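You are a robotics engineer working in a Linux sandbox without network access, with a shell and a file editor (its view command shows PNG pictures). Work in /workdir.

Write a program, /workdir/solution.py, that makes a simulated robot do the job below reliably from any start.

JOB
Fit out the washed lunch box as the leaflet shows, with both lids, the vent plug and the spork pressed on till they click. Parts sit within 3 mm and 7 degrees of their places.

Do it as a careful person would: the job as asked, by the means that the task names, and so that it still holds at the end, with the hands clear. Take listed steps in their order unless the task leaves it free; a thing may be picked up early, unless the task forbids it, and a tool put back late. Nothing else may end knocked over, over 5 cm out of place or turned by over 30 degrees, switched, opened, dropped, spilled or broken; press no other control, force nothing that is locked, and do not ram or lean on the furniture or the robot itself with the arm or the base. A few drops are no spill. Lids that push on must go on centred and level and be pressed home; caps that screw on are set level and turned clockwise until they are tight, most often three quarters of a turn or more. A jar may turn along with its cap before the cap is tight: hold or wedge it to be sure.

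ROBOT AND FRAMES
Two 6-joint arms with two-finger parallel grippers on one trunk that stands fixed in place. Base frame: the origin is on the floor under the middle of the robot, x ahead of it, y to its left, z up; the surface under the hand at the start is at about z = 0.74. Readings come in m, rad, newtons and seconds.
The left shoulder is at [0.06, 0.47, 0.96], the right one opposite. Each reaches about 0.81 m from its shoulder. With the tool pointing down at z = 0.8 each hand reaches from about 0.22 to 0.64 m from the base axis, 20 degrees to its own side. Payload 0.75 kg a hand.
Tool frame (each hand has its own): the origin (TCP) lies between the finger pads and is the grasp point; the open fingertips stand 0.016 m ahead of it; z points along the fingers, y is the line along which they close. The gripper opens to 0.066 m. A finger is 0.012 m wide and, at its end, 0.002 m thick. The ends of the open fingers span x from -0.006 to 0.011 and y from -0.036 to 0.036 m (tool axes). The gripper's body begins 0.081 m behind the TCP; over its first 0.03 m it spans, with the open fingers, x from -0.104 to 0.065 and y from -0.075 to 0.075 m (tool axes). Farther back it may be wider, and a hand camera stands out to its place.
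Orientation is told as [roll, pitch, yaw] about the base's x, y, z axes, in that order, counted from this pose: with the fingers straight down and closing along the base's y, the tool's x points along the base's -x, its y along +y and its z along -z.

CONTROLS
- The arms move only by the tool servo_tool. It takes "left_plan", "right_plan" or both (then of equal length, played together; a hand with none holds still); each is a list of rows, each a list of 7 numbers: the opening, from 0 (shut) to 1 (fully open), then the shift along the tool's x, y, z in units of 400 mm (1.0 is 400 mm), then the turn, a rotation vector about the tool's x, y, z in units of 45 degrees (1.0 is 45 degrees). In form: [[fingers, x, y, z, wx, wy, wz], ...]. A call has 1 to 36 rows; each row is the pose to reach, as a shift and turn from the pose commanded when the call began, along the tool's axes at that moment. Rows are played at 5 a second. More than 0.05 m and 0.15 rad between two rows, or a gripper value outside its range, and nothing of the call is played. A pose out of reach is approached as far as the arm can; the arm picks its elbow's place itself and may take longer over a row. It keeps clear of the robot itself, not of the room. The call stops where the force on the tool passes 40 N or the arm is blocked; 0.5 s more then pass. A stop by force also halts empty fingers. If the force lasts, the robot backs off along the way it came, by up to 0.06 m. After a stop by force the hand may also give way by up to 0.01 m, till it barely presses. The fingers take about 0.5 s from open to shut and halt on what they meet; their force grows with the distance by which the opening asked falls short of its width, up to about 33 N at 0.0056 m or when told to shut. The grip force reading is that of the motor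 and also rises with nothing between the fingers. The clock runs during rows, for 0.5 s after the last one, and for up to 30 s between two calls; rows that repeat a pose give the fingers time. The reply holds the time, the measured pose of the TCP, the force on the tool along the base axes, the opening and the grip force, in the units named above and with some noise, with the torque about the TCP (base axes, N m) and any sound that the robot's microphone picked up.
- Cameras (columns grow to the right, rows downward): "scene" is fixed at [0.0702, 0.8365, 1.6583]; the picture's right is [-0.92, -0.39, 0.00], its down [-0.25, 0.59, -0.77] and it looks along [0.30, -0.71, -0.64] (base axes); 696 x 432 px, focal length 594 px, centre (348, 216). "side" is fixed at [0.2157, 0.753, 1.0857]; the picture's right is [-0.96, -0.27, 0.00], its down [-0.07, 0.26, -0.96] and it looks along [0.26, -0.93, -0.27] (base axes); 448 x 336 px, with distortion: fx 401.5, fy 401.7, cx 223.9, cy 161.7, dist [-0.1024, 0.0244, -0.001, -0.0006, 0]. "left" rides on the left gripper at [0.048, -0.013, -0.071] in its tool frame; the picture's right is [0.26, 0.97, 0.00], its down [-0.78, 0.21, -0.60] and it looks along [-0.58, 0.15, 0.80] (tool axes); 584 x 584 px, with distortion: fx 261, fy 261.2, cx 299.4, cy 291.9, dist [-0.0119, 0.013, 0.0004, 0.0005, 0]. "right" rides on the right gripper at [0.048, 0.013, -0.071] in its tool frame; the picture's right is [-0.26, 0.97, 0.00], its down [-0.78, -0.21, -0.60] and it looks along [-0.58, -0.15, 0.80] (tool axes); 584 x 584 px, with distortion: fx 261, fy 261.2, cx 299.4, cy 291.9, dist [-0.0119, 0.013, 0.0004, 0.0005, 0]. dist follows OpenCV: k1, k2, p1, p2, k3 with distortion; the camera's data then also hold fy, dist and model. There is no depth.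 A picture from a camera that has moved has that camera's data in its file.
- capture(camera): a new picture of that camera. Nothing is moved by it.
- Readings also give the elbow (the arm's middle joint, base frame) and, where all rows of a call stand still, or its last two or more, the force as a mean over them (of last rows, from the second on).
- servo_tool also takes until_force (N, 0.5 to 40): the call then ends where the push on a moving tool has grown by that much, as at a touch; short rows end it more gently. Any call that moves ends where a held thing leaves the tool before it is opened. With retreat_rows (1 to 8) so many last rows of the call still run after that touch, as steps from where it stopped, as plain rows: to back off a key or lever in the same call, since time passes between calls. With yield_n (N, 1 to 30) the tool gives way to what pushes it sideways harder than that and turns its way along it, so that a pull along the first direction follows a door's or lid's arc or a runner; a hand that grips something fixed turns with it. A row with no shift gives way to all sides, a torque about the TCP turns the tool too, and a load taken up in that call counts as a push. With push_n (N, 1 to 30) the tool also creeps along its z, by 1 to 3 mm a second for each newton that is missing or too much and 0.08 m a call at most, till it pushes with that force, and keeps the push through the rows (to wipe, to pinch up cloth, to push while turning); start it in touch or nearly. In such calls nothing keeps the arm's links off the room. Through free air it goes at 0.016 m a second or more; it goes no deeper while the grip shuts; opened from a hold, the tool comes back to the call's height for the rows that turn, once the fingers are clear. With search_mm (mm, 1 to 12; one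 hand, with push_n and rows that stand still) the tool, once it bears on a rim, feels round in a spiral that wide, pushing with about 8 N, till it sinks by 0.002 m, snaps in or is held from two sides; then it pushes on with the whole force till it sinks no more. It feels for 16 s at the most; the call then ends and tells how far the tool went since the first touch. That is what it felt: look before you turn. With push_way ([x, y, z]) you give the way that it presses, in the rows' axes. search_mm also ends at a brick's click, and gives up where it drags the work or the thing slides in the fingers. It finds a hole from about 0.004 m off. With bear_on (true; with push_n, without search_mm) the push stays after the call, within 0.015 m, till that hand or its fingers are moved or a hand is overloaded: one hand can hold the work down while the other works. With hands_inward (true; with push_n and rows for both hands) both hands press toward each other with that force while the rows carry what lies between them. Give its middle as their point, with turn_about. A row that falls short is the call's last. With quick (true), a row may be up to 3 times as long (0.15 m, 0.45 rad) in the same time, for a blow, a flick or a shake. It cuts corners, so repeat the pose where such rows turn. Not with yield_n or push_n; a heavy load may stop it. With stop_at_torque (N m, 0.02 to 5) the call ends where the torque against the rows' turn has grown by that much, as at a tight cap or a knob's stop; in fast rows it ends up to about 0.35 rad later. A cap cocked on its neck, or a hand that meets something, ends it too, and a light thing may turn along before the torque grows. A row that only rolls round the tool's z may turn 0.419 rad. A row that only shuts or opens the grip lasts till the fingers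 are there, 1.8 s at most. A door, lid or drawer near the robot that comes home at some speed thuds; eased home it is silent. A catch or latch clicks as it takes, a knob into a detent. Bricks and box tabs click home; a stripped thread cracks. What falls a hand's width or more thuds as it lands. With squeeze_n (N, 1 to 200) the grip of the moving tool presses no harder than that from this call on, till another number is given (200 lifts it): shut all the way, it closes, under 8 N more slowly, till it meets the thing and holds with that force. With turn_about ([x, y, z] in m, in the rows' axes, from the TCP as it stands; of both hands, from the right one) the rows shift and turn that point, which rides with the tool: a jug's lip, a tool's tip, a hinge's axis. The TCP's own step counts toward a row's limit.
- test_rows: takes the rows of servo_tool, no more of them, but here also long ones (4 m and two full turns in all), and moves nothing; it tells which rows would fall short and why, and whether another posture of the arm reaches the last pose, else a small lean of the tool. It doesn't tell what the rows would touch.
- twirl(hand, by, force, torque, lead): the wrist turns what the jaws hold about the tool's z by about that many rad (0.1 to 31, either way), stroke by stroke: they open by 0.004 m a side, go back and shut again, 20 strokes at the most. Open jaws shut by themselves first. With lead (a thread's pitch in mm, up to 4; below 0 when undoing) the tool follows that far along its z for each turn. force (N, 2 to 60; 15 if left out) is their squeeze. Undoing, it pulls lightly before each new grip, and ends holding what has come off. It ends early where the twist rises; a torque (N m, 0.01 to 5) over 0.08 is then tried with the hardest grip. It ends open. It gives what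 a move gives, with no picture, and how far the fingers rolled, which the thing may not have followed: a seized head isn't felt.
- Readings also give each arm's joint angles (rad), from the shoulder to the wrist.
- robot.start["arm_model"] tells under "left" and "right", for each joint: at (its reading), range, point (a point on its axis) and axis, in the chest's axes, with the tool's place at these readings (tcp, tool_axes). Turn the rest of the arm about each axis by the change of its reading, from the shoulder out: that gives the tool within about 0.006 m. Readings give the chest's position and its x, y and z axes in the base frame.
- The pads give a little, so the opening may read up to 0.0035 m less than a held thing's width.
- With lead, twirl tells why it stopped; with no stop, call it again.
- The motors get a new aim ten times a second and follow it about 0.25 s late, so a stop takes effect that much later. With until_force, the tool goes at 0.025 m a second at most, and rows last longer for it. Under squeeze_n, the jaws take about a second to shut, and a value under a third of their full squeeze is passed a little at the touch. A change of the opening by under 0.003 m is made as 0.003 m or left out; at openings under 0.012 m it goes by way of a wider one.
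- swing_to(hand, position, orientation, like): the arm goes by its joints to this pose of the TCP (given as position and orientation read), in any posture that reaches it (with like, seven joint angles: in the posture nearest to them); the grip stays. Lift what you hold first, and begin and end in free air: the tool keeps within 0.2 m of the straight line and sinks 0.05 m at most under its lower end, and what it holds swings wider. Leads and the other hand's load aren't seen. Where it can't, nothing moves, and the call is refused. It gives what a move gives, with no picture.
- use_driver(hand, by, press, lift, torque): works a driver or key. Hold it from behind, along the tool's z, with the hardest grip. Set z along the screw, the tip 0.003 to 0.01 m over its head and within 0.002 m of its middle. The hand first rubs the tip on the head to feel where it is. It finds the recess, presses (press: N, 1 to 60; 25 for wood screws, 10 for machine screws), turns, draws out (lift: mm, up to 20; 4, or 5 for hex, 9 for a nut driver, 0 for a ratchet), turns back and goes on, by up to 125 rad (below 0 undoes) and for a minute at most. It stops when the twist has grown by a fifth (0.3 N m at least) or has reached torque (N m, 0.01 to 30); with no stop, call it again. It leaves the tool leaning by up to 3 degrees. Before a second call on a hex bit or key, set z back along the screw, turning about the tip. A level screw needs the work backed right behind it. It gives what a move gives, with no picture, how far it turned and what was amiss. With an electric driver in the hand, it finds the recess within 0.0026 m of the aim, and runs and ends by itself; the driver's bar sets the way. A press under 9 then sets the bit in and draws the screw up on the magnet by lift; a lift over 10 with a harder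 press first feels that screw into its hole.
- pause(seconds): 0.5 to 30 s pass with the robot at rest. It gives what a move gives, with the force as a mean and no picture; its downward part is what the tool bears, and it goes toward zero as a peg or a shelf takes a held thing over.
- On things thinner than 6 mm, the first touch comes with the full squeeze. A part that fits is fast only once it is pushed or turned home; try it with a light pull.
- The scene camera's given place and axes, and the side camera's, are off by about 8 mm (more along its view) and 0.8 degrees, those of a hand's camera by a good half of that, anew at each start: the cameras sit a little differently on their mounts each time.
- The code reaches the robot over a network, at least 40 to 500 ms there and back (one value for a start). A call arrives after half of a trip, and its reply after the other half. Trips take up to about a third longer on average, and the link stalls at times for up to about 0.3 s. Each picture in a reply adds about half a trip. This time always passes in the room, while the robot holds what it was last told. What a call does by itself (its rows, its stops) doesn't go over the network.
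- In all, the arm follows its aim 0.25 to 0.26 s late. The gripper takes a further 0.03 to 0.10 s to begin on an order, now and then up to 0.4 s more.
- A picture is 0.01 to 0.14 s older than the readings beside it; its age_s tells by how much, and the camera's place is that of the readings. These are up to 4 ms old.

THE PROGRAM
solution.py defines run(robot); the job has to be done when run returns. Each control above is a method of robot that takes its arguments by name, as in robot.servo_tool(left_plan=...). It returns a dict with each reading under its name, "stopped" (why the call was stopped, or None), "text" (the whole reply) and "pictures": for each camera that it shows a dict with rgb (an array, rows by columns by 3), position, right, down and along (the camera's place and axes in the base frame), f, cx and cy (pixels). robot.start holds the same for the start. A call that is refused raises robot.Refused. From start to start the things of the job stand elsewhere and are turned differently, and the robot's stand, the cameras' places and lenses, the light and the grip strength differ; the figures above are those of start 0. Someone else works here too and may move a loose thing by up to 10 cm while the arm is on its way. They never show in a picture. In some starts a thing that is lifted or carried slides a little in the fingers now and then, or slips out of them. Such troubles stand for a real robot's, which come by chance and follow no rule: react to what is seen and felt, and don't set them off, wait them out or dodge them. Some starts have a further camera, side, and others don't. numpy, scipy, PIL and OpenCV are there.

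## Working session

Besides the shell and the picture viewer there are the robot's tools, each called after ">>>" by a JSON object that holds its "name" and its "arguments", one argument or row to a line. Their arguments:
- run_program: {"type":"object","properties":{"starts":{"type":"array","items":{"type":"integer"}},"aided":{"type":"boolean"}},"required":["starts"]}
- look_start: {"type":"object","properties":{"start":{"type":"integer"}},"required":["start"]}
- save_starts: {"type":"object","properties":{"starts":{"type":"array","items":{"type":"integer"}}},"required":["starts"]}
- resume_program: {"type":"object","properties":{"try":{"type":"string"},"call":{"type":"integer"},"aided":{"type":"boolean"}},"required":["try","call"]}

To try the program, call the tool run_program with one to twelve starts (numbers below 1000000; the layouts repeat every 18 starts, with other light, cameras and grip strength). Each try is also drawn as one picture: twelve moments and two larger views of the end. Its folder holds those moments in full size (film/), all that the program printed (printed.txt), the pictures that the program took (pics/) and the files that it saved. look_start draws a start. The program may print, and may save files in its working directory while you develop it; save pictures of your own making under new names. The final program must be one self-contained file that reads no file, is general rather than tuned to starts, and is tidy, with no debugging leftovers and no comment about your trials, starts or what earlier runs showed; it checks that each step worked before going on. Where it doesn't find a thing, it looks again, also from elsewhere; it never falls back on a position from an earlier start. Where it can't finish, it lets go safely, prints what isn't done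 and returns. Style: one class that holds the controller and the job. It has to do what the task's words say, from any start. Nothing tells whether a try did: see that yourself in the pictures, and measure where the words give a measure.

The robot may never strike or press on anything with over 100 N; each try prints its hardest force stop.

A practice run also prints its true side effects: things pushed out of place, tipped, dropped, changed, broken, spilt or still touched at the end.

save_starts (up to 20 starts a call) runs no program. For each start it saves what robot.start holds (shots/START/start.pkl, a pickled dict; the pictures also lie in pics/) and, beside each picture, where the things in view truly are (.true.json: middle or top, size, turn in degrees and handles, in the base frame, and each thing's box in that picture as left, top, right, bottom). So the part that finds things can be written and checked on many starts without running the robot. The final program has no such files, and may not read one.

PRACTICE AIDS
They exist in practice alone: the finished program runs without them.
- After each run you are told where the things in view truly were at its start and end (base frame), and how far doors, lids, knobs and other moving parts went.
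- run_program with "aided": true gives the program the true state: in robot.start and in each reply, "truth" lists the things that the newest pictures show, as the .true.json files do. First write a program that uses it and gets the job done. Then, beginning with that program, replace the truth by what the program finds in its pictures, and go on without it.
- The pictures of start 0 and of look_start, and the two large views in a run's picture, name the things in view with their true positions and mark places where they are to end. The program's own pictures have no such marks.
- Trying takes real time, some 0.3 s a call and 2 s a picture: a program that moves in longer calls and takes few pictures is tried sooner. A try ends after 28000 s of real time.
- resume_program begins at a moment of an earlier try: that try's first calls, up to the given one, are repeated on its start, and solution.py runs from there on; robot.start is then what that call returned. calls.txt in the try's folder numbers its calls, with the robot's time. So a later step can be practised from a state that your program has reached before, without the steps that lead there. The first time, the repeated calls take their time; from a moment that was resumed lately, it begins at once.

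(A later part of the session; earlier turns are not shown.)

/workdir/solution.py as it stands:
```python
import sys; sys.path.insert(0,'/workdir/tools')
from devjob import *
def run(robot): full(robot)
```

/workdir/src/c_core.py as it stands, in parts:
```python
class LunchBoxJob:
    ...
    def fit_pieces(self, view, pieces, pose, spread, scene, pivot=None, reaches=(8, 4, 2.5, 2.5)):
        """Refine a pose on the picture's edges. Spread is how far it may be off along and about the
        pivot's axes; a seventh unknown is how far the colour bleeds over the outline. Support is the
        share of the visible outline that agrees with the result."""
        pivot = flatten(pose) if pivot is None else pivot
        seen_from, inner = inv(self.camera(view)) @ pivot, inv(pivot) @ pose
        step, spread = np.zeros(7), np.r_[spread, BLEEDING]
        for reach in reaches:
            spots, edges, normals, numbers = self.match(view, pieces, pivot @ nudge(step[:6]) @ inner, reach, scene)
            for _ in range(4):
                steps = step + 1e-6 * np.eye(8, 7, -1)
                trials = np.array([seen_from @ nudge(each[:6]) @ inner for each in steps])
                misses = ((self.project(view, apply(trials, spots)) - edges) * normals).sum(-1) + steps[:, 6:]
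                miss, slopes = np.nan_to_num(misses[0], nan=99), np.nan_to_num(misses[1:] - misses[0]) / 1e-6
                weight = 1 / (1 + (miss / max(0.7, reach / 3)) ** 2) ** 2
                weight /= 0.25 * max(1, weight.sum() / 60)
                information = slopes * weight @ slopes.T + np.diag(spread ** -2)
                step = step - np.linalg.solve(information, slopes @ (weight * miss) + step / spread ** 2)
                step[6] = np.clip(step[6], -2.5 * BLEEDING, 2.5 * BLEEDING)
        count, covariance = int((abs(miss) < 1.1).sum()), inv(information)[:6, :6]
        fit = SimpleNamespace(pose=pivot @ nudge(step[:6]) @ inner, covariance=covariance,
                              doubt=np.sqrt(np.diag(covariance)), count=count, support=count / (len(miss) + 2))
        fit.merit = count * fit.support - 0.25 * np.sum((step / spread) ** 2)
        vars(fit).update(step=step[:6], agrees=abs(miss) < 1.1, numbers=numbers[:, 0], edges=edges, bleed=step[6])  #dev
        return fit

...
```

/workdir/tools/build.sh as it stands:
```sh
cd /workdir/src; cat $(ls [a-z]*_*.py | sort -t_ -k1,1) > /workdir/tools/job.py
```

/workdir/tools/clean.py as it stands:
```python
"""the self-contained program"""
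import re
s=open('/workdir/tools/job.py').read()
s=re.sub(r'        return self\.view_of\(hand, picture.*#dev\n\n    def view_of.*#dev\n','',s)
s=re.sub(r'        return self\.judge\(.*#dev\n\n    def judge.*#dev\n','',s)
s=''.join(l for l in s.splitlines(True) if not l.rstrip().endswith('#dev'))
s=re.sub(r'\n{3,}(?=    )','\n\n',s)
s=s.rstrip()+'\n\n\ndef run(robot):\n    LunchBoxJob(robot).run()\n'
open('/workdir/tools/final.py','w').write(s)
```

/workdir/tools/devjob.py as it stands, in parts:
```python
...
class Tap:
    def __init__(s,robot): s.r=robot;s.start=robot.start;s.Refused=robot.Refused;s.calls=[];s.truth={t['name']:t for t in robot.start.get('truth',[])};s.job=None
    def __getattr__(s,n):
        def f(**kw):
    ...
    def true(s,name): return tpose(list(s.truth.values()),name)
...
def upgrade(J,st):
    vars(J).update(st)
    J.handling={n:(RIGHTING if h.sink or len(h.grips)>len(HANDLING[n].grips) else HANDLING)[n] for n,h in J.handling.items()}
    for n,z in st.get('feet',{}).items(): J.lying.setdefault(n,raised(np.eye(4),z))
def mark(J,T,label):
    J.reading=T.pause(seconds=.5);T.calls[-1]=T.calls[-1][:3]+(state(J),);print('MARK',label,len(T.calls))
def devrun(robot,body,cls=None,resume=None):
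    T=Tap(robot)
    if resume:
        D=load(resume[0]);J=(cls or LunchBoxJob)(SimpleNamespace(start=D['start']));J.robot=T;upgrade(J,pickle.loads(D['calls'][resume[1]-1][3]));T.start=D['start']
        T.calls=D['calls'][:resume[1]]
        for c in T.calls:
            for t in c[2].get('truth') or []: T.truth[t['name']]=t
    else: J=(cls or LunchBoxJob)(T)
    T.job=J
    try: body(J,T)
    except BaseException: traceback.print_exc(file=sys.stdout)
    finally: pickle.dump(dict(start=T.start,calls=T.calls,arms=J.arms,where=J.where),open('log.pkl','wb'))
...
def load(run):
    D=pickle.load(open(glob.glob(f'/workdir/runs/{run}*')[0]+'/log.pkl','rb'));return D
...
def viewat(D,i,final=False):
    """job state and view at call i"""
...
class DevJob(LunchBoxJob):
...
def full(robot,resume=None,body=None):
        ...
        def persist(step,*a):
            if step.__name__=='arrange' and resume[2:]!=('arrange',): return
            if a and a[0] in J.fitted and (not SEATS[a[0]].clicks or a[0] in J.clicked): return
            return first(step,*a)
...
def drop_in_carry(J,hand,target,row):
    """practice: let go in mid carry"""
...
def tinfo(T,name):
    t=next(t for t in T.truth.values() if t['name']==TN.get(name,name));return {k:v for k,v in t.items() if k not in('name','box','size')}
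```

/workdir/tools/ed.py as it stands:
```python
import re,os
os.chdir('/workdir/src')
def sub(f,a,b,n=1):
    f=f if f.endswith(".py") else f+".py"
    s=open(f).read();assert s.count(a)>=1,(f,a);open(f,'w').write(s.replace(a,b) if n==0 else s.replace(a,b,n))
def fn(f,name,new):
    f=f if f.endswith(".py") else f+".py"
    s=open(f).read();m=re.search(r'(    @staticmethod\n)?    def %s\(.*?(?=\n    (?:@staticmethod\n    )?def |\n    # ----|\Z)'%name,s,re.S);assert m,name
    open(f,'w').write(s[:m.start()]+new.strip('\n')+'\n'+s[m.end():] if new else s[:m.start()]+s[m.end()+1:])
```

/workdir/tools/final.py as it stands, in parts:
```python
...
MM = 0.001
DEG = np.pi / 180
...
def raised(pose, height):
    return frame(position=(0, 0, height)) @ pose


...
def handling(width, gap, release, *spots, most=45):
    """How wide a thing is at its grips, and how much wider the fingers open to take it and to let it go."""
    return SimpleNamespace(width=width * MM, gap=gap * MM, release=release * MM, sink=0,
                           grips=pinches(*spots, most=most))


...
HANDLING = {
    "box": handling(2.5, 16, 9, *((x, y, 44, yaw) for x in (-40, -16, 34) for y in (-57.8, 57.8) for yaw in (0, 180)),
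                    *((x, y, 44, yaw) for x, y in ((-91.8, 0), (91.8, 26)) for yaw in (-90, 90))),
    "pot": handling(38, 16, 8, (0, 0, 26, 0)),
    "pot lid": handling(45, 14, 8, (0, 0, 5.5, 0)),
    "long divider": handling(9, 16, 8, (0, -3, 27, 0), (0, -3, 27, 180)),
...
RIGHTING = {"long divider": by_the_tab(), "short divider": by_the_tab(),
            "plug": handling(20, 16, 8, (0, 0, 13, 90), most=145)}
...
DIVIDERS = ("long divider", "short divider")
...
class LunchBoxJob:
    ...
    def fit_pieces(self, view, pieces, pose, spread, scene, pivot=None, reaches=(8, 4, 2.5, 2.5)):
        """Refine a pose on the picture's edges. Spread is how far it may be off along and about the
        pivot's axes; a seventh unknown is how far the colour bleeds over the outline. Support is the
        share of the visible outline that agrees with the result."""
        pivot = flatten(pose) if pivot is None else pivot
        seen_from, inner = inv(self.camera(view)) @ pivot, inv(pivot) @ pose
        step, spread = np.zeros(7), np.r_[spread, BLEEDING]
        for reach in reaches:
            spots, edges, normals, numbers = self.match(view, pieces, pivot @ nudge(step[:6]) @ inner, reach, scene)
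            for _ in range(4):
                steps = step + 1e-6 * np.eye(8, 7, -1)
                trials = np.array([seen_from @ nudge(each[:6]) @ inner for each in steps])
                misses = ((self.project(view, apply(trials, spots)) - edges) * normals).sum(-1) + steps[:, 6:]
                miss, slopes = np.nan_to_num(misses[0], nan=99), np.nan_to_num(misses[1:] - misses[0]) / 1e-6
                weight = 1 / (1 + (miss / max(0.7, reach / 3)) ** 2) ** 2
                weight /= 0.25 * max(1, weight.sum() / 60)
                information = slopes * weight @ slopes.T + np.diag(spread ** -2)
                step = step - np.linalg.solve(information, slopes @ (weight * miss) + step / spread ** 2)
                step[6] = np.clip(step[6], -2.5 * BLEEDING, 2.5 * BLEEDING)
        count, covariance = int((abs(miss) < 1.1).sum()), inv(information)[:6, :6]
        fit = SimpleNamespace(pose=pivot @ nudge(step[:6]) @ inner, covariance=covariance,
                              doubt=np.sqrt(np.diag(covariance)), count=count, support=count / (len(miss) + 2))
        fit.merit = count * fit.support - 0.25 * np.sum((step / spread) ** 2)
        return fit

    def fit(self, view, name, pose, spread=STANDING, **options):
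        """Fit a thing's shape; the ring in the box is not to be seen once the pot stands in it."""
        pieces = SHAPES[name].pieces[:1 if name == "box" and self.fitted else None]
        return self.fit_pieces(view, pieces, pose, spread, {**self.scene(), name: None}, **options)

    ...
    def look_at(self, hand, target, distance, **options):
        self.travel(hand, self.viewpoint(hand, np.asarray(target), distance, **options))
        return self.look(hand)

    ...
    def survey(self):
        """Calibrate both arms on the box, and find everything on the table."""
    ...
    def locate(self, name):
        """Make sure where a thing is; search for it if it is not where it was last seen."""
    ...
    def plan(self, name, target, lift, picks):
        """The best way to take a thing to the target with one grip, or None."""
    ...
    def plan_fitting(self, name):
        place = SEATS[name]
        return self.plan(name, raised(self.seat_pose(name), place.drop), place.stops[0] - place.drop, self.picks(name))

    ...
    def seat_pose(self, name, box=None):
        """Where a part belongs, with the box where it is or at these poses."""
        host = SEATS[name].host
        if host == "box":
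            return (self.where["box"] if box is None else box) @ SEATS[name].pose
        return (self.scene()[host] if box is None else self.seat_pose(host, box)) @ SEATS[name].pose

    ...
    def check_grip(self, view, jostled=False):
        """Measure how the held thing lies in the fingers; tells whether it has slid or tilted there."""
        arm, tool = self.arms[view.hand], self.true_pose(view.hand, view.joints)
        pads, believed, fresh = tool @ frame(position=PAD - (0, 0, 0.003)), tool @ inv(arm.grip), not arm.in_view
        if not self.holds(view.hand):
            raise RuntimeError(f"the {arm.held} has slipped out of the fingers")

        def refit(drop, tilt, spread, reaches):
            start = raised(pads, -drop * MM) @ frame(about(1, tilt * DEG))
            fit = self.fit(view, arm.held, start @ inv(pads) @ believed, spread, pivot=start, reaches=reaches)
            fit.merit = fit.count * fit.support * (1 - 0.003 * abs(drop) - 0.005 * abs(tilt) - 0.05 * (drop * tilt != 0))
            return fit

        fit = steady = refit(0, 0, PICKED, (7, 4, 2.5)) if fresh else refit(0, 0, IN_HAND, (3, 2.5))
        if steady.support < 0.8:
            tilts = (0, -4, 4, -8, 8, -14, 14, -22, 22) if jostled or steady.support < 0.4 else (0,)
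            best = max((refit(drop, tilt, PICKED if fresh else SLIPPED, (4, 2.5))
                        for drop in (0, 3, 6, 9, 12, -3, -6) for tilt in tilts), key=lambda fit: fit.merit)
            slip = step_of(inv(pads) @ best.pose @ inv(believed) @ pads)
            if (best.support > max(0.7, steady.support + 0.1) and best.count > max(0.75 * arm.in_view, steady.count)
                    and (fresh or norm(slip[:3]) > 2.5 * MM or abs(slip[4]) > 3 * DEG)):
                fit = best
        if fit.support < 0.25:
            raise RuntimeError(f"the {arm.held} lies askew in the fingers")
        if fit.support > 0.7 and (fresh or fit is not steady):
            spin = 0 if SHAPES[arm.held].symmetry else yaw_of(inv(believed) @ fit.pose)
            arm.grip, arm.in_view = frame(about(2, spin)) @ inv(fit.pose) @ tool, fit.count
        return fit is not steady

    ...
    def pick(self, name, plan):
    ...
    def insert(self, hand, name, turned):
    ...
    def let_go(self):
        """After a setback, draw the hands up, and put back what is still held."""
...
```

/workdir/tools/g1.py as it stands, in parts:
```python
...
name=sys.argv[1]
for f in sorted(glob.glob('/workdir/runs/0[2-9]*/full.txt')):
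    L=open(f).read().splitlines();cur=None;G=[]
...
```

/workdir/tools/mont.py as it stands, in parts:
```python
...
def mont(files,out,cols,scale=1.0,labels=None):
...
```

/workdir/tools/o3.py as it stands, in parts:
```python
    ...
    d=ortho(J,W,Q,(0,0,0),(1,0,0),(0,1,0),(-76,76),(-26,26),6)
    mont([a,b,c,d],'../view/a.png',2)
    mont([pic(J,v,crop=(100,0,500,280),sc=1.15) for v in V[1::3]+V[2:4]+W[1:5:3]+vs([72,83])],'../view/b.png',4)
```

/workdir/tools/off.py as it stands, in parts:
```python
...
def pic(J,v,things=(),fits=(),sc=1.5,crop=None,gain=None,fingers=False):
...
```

```bash
cd /workdir/tools; cat > e10.py <<'E'
from ed import *
sub('f_hand','''        if fit.support > 0.7 and (fresh or fit is not steady):
''','''        if fit.support > 0.7 and (fresh or fit is not steady or norm(fit.step[3:]) > 0.9 * DEG):
''')
sub('c_core','''                              doubt=np.sqrt(np.diag(covariance)), count=count, support=count / (len(miss) + 2))
''','''                              doubt=np.sqrt(np.diag(covariance)), count=count, support=count / (len(miss) + 2),
                              step=step[:6])
''')
sub('c_core','vars(fit).update(step=step[:6], agrees','vars(fit).update(agrees')
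E
PYTHONPATH=. python e10.py; sh build.sh; python clean.py; cp final.py ../solution.py
python - <<'E'
s=open('/workdir/tools/devjob.py').read()
s=s.replace("""print('MARK',label,len(T.calls))
""","""print('MARK',label,len(T.calls))
    T.marks[len(T.calls)]=dict(state=T.calls[-1][3],truth=dict(T.truth),label=label);pickle.dump(dict(start=T.start,marks=T.marks),open('marks.pkl','wb'))
""")
s=s.replace("s.job=None\n","s.job=None;s.marks={}\n")
a=s.index("        D=load(resume[0]);J=");b=s.index("    else: J=(cls or")
s=s[:a]+"""        D=pickle.load(open(glob.glob(f'/workdir/runs/{resume[0]}*')[0]+'/marks.pkl','rb'));M=D['marks'][resume[1]]
        J=(cls or LunchBoxJob)(SimpleNamespace(start=D['start']));J.robot=T;upgrade(J,pickle.loads(M['state']));T.start=D['start']
        T.calls=[('old',{},{},None)]*resume[1];T.truth={**M['truth'],**T.truth};T.marks={k:m for k,m in D['marks'].items() if k<=resume[1]}
"""+s[b:]
s=s.replace("J.handling={n:(RIGHTING if h.sink or len(h.grips)>len(HANDLING[n].grips) else HANDLING)[n] for n,h in J.handling.items()}","J.handling={n:(RIGHTING if len(h.grips)!=len(HANDLING[n].grips) else HANDLING)[n] for n,h in J.handling.items()}")
open('/workdir/tools/devjob.py','w').write(s)
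E
grep -n "#dev\|self.note\|stage" ../solution.py | head; wc ../solution.py
```

```text
1029:            self.note_box(view, fit)
  1860  12260 102447 ../solution.py
```

>>> {"name": "run_program", "arguments": {
  "starts": [19,20]
}}

```text
start 19: the program ran to its end; ended at 690 s after 538 calls; force stops 0; side effects: none; picture: runs/035_start19/film.png
truly, at the start (base frame, m): lunch box middle [0.531, -0.097, 0.77], turned -76.0 degrees; dressing pot middle [0.363, -0.132, 0.76], turned -135.0 degrees; long divider middle [0.57, 0.095, 0.774], turned -105.0 degrees; short divider middle [0.53, 0.105, 0.774], turned -105.0 degrees; ice pack middle [0.355, -0.043, 0.751], turned 121.0 degrees; dressing pot lid middle [0.527, 0.257, 0.746], turned 102.0 degrees; lunch box lid middle [0.518, -0.295, 0.757], turned -6.0 degrees; vent plug middle [0.454, 0.041, 0.75], turned -40.0 degrees; spork middle [0.344, -0.299, 0.757], turned -59.0 degrees; spork rest middle [0.341, -0.295, 0.746], turned -59.0 degrees; peg rack middle [0.551, 0.1, 0.755], turned -105.0 degrees; leaflet middle [0.764, -0.143, 0.873], turned -88.0 degrees
truly, at the end (base frame, m): lunch box middle [0.336, 0.014, 0.77], turned 89.0 degrees; dressing pot middle [0.366, 0.062, 0.764], turned -150.0 degrees; long divider middle [0.337, 0.025, 0.768], turned 178.0 degrees; short divider middle [0.337, 0.063, 0.768], turned -91.0 degrees; ice pack middle [0.335, -0.028, 0.755], turned -92.0 degrees; dressing pot lid middle [0.366, 0.062, 0.782], turned 122.0 degrees; lunch box lid middle [0.336, 0.014, 0.811], turned 89.0 degrees; vent plug middle [0.3, 0.015, 0.814], turned -75.0 degrees; spork middle [0.372, 0.013, 0.81], turned 89.0 degrees; juice jug middle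 [0.37, 0.506, 0.774], turned -90.0 degrees; dust cover middle [0.545, 0.525, 0.778], turned -90.0 degrees; spork rest middle [0.341, -0.295, 0.746], turned -59.0 degrees; juicer motor base middle [0.48, 0.725, 0.779], turned -90.0 degrees
The lunch box is fitted out.

start 20: the program ran to its end; ended at 853 s after 636 calls; force stops 1, the hardest at 41 N; side effects: none; picture: runs/035_start20/film.png
truly, at the start (base frame, m): lunch box middle [0.607, -0.106, 0.77], turned -121.0 degrees; dressing pot middle [0.376, -0.021, 0.76], turned -137.0 degrees; long divider middle [0.631, 0.086, 0.774], turned -87.0 degrees; short divider middle [0.59, 0.084, 0.774], turned -87.0 degrees; ice pack middle [0.574, 0.25, 0.751], turned -72.0 degrees; dressing pot lid middle [0.398, -0.104, 0.746], turned -46.0 degrees; lunch box lid middle [0.582, -0.369, 0.757], turned -178.0 degrees; vent plug middle [0.406, 0.086, 0.75], turned 156.0 degrees; spork middle [0.427, -0.27, 0.757], turned -71.0 degrees; spork rest middle [0.425, -0.265, 0.746], turned -71.0 degrees; peg rack middle [0.612, 0.085, 0.755], turned -87.0 degrees
truly, at the end (base frame, m): lunch box middle [0.415, -0.028, 0.77], turned 178.0 degrees; dressing pot middle [0.367, 0.002, 0.764], turned -170.0 degrees; long divider middle [0.404, -0.028, 0.768], turned -91.0 degrees; short divider middle [0.366, -0.027, 0.768], turned -2.0 degrees; ice pack middle [0.457, -0.029, 0.755], turned 178.0 degrees; dressing pot lid middle [0.367, 0.002, 0.782], turned -1.0 degrees; lunch box lid middle [0.415, -0.028, 0.811], turned 179.0 degrees; vent plug middle [0.414, -0.064, 0.815], turned 128.0 degrees; spork middle [0.416, 0.008, 0.81], turned 179.0 degrees; spork rest middle [0.425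, -0.265, 0.746], turned -71.0 degrees
Setback: the box does not lie as expected
The lunch box is fitted out.
```

```bash
cd /workdir; cp tools/final.py tools/final_035.py; cat > solution.py <<'E'
import sys; sys.path.insert(0,'/workdir/tools')
from devjob import *
def body(J,T):
    J.survey();J.persist(J.arrange);mark(J,T,'arrange')
    rng=np.random.default_rng(int(abs(T.start['left_position'][0])*1e6))
    for n in DIVIDERS[::rng.choice([1,1,-1])]:
        try:
            J.locate(n);plan=J.plan_fitting(n);J.pick(n,plan)
            drop_in_carry(J,plan.hand,raised(J.seat_pose(n)@plan.turn,.064),int(rng.integers(2,9)))
        except RuntimeError as e: print('Setback',e)
        J.let_go();J.look_at('left',J.where[n][:3,3],.25)
        for m in DIVIDERS:
            if T.true(m) is not None: print('FELL',m,tinfo(T,m),(inv(J.where['rack'])@T.true(m))[:3,3]/MM)
        mark(J,T,'dropped '+n)
def run(robot): full(robot,None,body)
E
```

```text
(no output)
```

>>> {"name": "run_program", "arguments": {
  "starts": [6,9,13,4,15,11],
  "aided": true
}}

```text
start 6: the program ran to its end; ended at 255 s after 161 calls; force stops 0; side effects: none; picture: runs/036_start6/film.png
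truly, at the start (base frame, m): lunch box middle [0.543, -0.138, 0.77], turned -93.0 degrees; dressing pot middle [0.378, -0.136, 0.76], turned -16.0 degrees; long divider middle [0.471, 0.063, 0.774], turned -77.0 degrees; short divider middle [0.431, 0.054, 0.774], turned -77.0 degrees; ice pack middle [0.499, 0.191, 0.751], turned -76.0 degrees; dressing pot lid middle [0.34, 0.125, 0.746], turned 79.0 degrees; lunch box lid middle [0.503, -0.37, 0.757], turned -64.0 degrees; vent plug middle [0.278, -0.292, 0.75], turned -103.0 degrees; spork middle [0.364, -0.382, 0.757], turned -94.0 degrees; peg rack middle [0.452, 0.058, 0.755], turned -77.0 degrees; spork rest middle [0.364, -0.377, 0.746], turned -94.0 degrees
truly, at the end (base frame, m): lunch box middle [0.329, -0.017, 0.77], turned 90.0 degrees; dressing pot middle [0.374, -0.196, 0.76], turned -19.0 degrees; long divider middle [0.49, 0.068, 0.754], turned 31.0 degrees; short divider middle [0.313, 0.015, 0.745], turned -68.0 degrees; ice pack middle [0.499, 0.191, 0.751], turned -76.0 degrees; dressing pot lid middle [0.34, 0.125, 0.746], turned 79.0 degrees; lunch box lid middle [0.503, -0.37, 0.757], turned -64.0 degrees; vent plug middle [0.278, -0.292, 0.75], turned -103.0 degrees; spork middle [0.364, -0.382, 0.757], turned -94.0 degrees; peg rack middle [0.452, 0.058, 0.755], turned -77.0 degrees; spork rest middle [0.364, -0.377, 0.746], turned -94.0 degrees
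Setback dropped on purpose
Setback dropped on purpose

start 9: the program ran to its end; ended at 366 s after 236 calls; force stops 0; side effects: none; picture: runs/036_start9/film.png
truly, at the start (base frame, m): lunch box middle [0.534, -0.117, 0.77], turned 108.0 degrees; dressing pot middle [0.287, 0.053, 0.76], turned -167.0 degrees; long divider middle [0.561, 0.163, 0.774], turned -100.0 degrees; short divider middle [0.521, 0.17, 0.774], turned -100.0 degrees; ice pack middle [0.437, 0.318, 0.751], turned 79.0 degrees; dressing pot lid middle [0.438, 0.069, 0.746], turned 35.0 degrees; lunch box lid middle [0.505, -0.392, 0.757], turned -172.0 degrees; vent plug middle [0.348, 0.009, 0.75], turned -65.0 degrees; spork middle [0.342, -0.241, 0.757], turned -93.0 degrees; peg rack middle [0.543, 0.166, 0.755], turned -100.0 degrees; spork rest middle [0.342, -0.236, 0.746], turned -93.0 degrees
truly, at the end (base frame, m): lunch box middle [0.328, 0.029, 0.77], turned -90.0 degrees; dressing pot middle [0.285, 0.202, 0.76], turned -150.0 degrees; long divider middle [0.525, 0.037, 0.744], turned -64.0 degrees; short divider middle [0.527, 0.151, 0.774], turned -87.0 degrees; ice pack middle [0.437, 0.318, 0.751], turned 79.0 degrees; dressing pot lid middle [0.438, 0.069, 0.746], turned 35.0 degrees; lunch box lid middle [0.505, -0.392, 0.757], turned -172.0 degrees; vent plug middle [0.384, 0.202, 0.75], turned -56.0 degrees; spork middle [0.342, -0.241, 0.757], turned -93.0 degrees; peg rack middle [0.543, 0.166, 0.755], turned -100.0 degrees; leaflet middle [0.797, -0.017, 0.873], turned -99.0 degrees; spork rest middle [0.342, -0.236, 0.746], turned -93.0 degrees
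Setback dropped on purpose
Setback dropped on purpose

start 13: the program ran to its end; ended at 337 s after 225 calls; force stops 0; side effects: none; picture: runs/036_start13/film.png
truly, at the start (base frame, m): lunch box middle [0.527, -0.129, 0.77], turned -85.0 degrees; dressing pot middle [0.307, -0.156, 0.76], turned 178.0 degrees; long divider middle [0.451, 0.134, 0.774], turned -71.0 degrees; short divider middle [0.412, 0.12, 0.774], turned -71.0 degrees; ice pack middle [0.364, -0.024, 0.751], turned -110.0 degrees; dressing pot lid middle [0.606, 0.048, 0.746], turned -38.0 degrees; lunch box lid middle [0.638, -0.382, 0.757], turned 9.0 degrees; vent plug middle [0.339, -0.102, 0.75], turned -150.0 degrees; spork middle [0.408, -0.198, 0.757], turned -93.0 degrees; peg rack middle [0.433, 0.128, 0.755], turned -71.0 degrees; spork rest middle [0.408, -0.193, 0.746], turned -93.0 degrees
truly, at the end (base frame, m): lunch box middle [0.362, -0.032, 0.77], turned -180.0 degrees; dressing pot middle [0.307, -0.156, 0.76], turned 178.0 degrees; long divider middle [0.424, 0.129, 0.765], turned -71.0 degrees; short divider middle [0.544, 0.049, 0.748], turned 168.0 degrees; ice pack middle [0.284, 0.135, 0.751], turned 180.0 degrees; dressing pot lid middle [0.607, 0.048, 0.746], turned -39.0 degrees; lunch box lid middle [0.638, -0.382, 0.757], turned 9.0 degrees; vent plug middle [0.301, -0.259, 0.75], turned -155.0 degrees; spork middle [0.408, -0.198, 0.757], turned -93.0 degrees; peg rack middle [0.434, 0.128, 0.755], turned -70.0 degrees; spork rest middle [0.408, -0.193, 0.746], turned -93.0 degrees; leaflet middle [0.807, -0.014, 0.873], turned -95.0 degrees
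Setback: the ice pack does not lie as expected
Setback dropped on purpose
Setback dropped on purpose

start 4: the program ran to its end; ended at 231 s after 129 calls; force stops 0; side effects: none; picture: runs/036_start4/film.png
truly, at the start (base frame, m): lunch box middle [0.463, -0.058, 0.77], turned -36.0 degrees; dressing pot middle [0.452, 0.288, 0.76], turned -3.0 degrees; long divider middle [0.556, 0.185, 0.774], turned -83.0 degrees; short divider middle [0.516, 0.18, 0.774], turned -83.0 degrees; ice pack middle [0.316, 0.262, 0.751], turned 156.0 degrees; dressing pot lid middle [0.359, 0.153, 0.746], turned 75.0 degrees; lunch box lid middle [0.644, -0.345, 0.757], turned 79.0 degrees; vent plug middle [0.293, -0.068, 0.75], turned -57.0 degrees; spork middle [0.43, -0.305, 0.757], turned -65.0 degrees; spork rest middle [0.428, -0.3, 0.746], turned -65.0 degrees; peg rack middle [0.537, 0.183, 0.755], turned -83.0 degrees
truly, at the end (base frame, m): lunch box middle [0.391, 0.03, 0.77], turned 45.0 degrees; dressing pot middle [0.452, 0.288, 0.76], turned -3.0 degrees; long divider middle [0.549, 0.151, 0.768], turned -107.0 degrees; short divider middle [0.483, 0.154, 0.748], turned 96.0 degrees; ice pack middle [0.316, 0.262, 0.751], turned 156.0 degrees; dressing pot lid middle [0.359, 0.153, 0.746], turned 75.0 degrees; lunch box lid middle [0.644, -0.345, 0.757], turned 79.0 degrees; vent plug middle [0.293, -0.068, 0.75], turned -57.0 degrees; spork middle [0.43, -0.305, 0.757], turned -65.0 degrees; peg rack middle [0.539, 0.183, 0.755], turned -83.0 degrees; leaflet middle [0.781, 0.025, 0.873], turned -97.0 degrees; spork rest middle [0.428, -0.3, 0.746], turned -65.0 degrees
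Setback dropped on purpose
Setback dropped on purpose

start 15: the program ran to its end; ended at 266 s after 156 calls; force stops 0; side effects: none; picture: runs/036_start15/film.png
truly, at the start (base frame, m): lunch box middle [0.409, -0.071, 0.77], turned 153.0 degrees; dressing pot middle [0.335, 0.324, 0.76], turned 24.0 degrees; long divider middle [0.545, 0.168, 0.774], turned -65.0 degrees; short divider middle [0.507, 0.151, 0.774], turned -65.0 degrees; ice pack middle [0.297, 0.123, 0.751], turned 9.0 degrees; dressing pot lid middle [0.39, 0.14, 0.746], turned -150.0 degrees; lunch box lid middle [0.475, -0.352, 0.757], turned 96.0 degrees; vent plug middle [0.611, -0.097, 0.75], turned -93.0 degrees; spork middle [0.299, -0.267, 0.757], turned -92.0 degrees; spork rest middle [0.299, -0.262, 0.746], turned -92.0 degrees; peg rack middle [0.527, 0.16, 0.755], turned -65.0 degrees
truly, at the end (base frame, m): lunch box middle [0.365, 0.004, 0.77], turned -165.0 degrees; dressing pot middle [0.335, 0.324, 0.76], turned 24.0 degrees; long divider middle [0.449, 0.13, 0.744], turned -65.0 degrees; short divider middle [0.504, 0.024, 0.741], turned 74.0 degrees; ice pack middle [0.297, 0.123, 0.751], turned 9.0 degrees; dressing pot lid middle [0.39, 0.14, 0.746], turned -150.0 degrees; lunch box lid middle [0.475, -0.352, 0.757], turned 96.0 degrees; vent plug middle [0.611, -0.097, 0.75], turned -93.0 degrees; spork middle [0.299, -0.267, 0.757], turned -92.0 degrees; peg rack middle [0.527, 0.16, 0.755], turned -66.0 degrees; leaflet middle [0.788, -0.015, 0.873], turned -101.0 degrees; spork rest middle [0.299, -0.262, 0.746], turned -92.0 degrees
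Setback dropped on purpose
Setback dropped on purpose

start 11: the program ran to its end; ended at 297 s after 184 calls; force stops 0; side effects: none; picture: runs/036_start11/film.png
truly, at the start (base frame, m): lunch box middle [0.454, -0.072, 0.77], turned -85.0 degrees; dressing pot middle [0.332, -0.114, 0.76], turned 94.0 degrees; long divider middle [0.587, 0.125, 0.774], turned -93.0 degrees; short divider middle [0.546, 0.127, 0.774], turned -93.0 degrees; ice pack middle [0.469, 0.274, 0.751], turned 145.0 degrees; dressing pot lid middle [0.303, -0.017, 0.746], turned 175.0 degrees; lunch box lid middle [0.519, -0.356, 0.757], turned 103.0 degrees; vent plug middle [0.485, -0.201, 0.75], turned -23.0 degrees; spork middle [0.351, -0.24, 0.757], turned -94.0 degrees; spork rest middle [0.352, -0.235, 0.746], turned -94.0 degrees
truly, at the end (base frame, m): lunch box middle [0.32, 0.032, 0.77], turned 91.0 degrees; dressing pot middle [0.332, -0.114, 0.76], turned 94.0 degrees; long divider middle [0.447, 0.036, 0.744], turned -50.0 degrees; short divider middle [0.547, 0.126, 0.774], turned -94.0 degrees; ice pack middle [0.469, 0.274, 0.751], turned 145.0 degrees; dressing pot lid middle [0.298, 0.207, 0.746], turned -172.0 degrees; lunch box lid middle [0.519, -0.356, 0.757], turned 103.0 degrees; vent plug middle [0.485, -0.201, 0.75], turned -23.0 degrees; spork middle [0.351, -0.24, 0.757], turned -94.0 degrees; peg rack middle [0.569, 0.125, 0.755], turned -93.0 degrees; leaflet middle [0.779, -0.027, 0.873], turned -100.0 degrees; spork rest middle [0.352, -0.235, 0.746], turned -94.0 degrees
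Setback dropped on purpose
Setback dropped on purpose
```

```bash
cd /workdir; grep -E "FELL|DROPPED|MARK" runs/036_*/full.txt | sed 's|runs/036_||;s|/full.txt||' | cut -c1-210; cat > tools/g2.py <<'E'
from devjob import *
ims=[]
for s in sys.argv[1:]:
    D=load(s)
    for i,c in enumerate(D['calls']):
        if c[0]=='pause' and D['calls'][i-1][0]=='capture' and i>100:
            J,v,tr=viewat(D,i-1);im=pic(J,v,sc=1.3,crop=(150,60,430,340));cv2.putText(im,f'{s} {i+1}',(4,20),0,.6,(0,255,255),2);ims.append(im)
mont(ims,'../view/a.png',4)
E
cd tools; python g2.py 036_start6 036_start9 036_start13 036_start4 036_start15 036_start11
```

```text
start11:MARK arrange 136
start11:DROPPED long divider row 4 of 23
start11:FELL long divider {'centre': [0.447, 0.036, 0.744], 'yaw': -50.0, 'tilt': 90, 'foot_top_z': [0.74, 0.749]} [  92.6 -117.8    0. ]
start11:FELL short divider {'centre': [0.547, 0.127, 0.774], 'yaw': -93.0, 'tilt': 0, 'foot_top_z': [0.75, 0.798]} [ -4.4 -23.7  10. ]
start11:MARK dropped long divider 160
start11:DROPPED short divider row 2 of 39
start11:FELL long divider {'centre': [0.447, 0.036, 0.744], 'yaw': -50.0, 'tilt': 90, 'foot_top_z': [0.74, 0.749]} [  92.6 -117.8    0. ]
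start11:FELL short divider {'centre': [0.547, 0.126, 0.774], 'yaw': -94.0, 'tilt': 0, 'foot_top_z': [0.75, 0.798]} [ -3.5 -23.7  10. ]
start11:MARK dropped short divider 184
start13:MARK arrange 178
start13:DROPPED short divider row 4 of 21
start13:FELL long divider {'centre': [0.451, 0.134, 0.774], 'yaw': -71.0, 'tilt': 0, 'foot_top_z': [0.75, 0.798]} [ 3.5 20.6 10. ]
start13:FELL short divider {'centre': [0.544, 0.049, 0.748], 'yaw': 168.0, 'tilt': 90, 'foot_top_z': [0.74, 0.755]} [114.8  79.7   0. ]
start13:MARK dropped short divider 202
start13:DROPPED long divider row 4 of 11
start13:FELL long divider {'centre': [0.424, 0.129, 0.765], 'yaw': -71.0, 'tilt': 61, 'foot_top_z': [0.75, 0.781]} [-0.8 -6.5 10. ]
start13:FELL short divider {'centre': [0.544, 0.049, 0.748], 'yaw': 168.0, 'tilt': 90, 'foot_top_z': [0.74, 0.755]} [114.8  79.7   0. ]
start13:MARK dropped long divider 225
start15:MARK arrange 111
start15:DROPPED long divider row 4 of 12
start15:FELL long divider {'centre': [0.448, 0.132, 0.744], 'yaw': -65.0, 'tilt': 90, 'foot_top_z': [0.74, 0.749]} [-11.  -90.7   0. ]
start15:FELL short divider {'centre': [0.507, 0.151, 0.774], 'yaw': -66.0, 'tilt': 0, 'foot_top_z': [0.75, 0.798]} [ -3.8 -29.1  10. ]
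start15:MARK dropped long divider 135
start15:DROPPED short divider row 6 of 23
start15:FELL long divider {'centre': [0.449, 0.13, 0.744], 'yaw': -65.0, 'tilt': 90, 'foot_top_z': [0.74, 0.749]} [ -8.8 -90.6   0. ]
start15:FELL short divider {'centre': [0.504, 0.024, 0.741], 'yaw': 74.0, 'tilt': 90, 'foot_top_z': [0.74, 0.743]} [110.5 -84.6   0. ]
start15:MARK dropped short divider 156
start4:MARK arrange 83
start4:DROPPED short divider row 8 of 11
start4:FELL long divider {'centre': [0.556, 0.185, 0.774], 'yaw': -82.0, 'tilt': 0, 'foot_top_z': [0.75, 0.798]} [ 0.5 23.4 10. ]
start4:FELL short divider {'centre': [0.484, 0.154, 0.748], 'yaw': 96.0, 'tilt': 106, 'foot_top_z': [0.74, 0.756]} [ 21.8 -52.    0. ]
start4:MARK dropped short divider 107
start4:DROPPED long divider row 8 of 33
start4:FELL long divider {'centre': [0.549, 0.151, 0.768], 'yaw': -107.0, 'tilt': 52, 'foot_top_z': [0.75, 0.787]} [33.3 12.1 10. ]
start4:FELL short divider {'centre': [0.483, 0.154, 0.748], 'yaw': 96.0, 'tilt': 105, 'foot_top_z': [0.74, 0.756]} [ 21.7 -53.    0. ]
start4:MARK dropped long divider 129
start6:MARK arrange 118
start6:DROPPED long divider row 4 of 25
start6:FELL long divider {'centre': [0.49, 0.068, 0.754], 'yaw': 31.0, 'tilt': 90, 'foot_top_z': [0.75, 0.759]} [-6.4 31.9 10. ]
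start6:FELL short divider {'centre': [0.431, 0.054, 0.774], 'yaw': -77.0, 'tilt': 0, 'foot_top_z': [0.75, 0.798]} [ -5.6 -28.7  10. ]
start6:MARK dropped long divider 140
start6:DROPPED short divider row 6 of 7
start6:FELL long divider {'centre': [0.49, 0.068, 0.754], 'yaw': 31.0, 'tilt': 90, 'foot_top_z': [0.75, 0.759]} [-6.4 31.9 10. ]
start6:FELL short divider {'centre': [0.313, 0.015, 0.745], 'yaw': -68.0, 'tilt': 90, 'foot_top_z': [0.744, 0.747]} [   6.7 -152.4    4. ]
start6:MARK dropped short divider 161
start9:MARK arrange 190
start9:DROPPED long divider row 7 of 25
start9:FELL long divider {'centre': [0.525, 0.037, 0.744], 'yaw': -64.0, 'tilt': 90, 'foot_top_z': [0.74, 0.749]} [-128.2   -7.5    0. ]
start9:FELL short divider {'centre': [0.522, 0.17, 0.774], 'yaw': -100.0, 'tilt': 0, 'foot_top_z': [0.75, 0.798]} [ 2.2 19.  10. ]
start9:MARK dropped long divider 213
start9:DROPPED short divider row 4 of 12
start9:FELL long divider {'centre': [0.525, 0.037, 0.744], 'yaw': -64.0, 'tilt': 90, 'foot_top_z': [0.74, 0.749]} [-128.2   -7.5    0. ]
start9:FELL short divider {'centre': [0.527, 0.151, 0.774], 'yaw': -87.0, 'tilt': 0, 'foot_top_z': [0.75, 0.798]} [-15.6  10.7  10. ]
start9:MARK dropped short divider 236
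```

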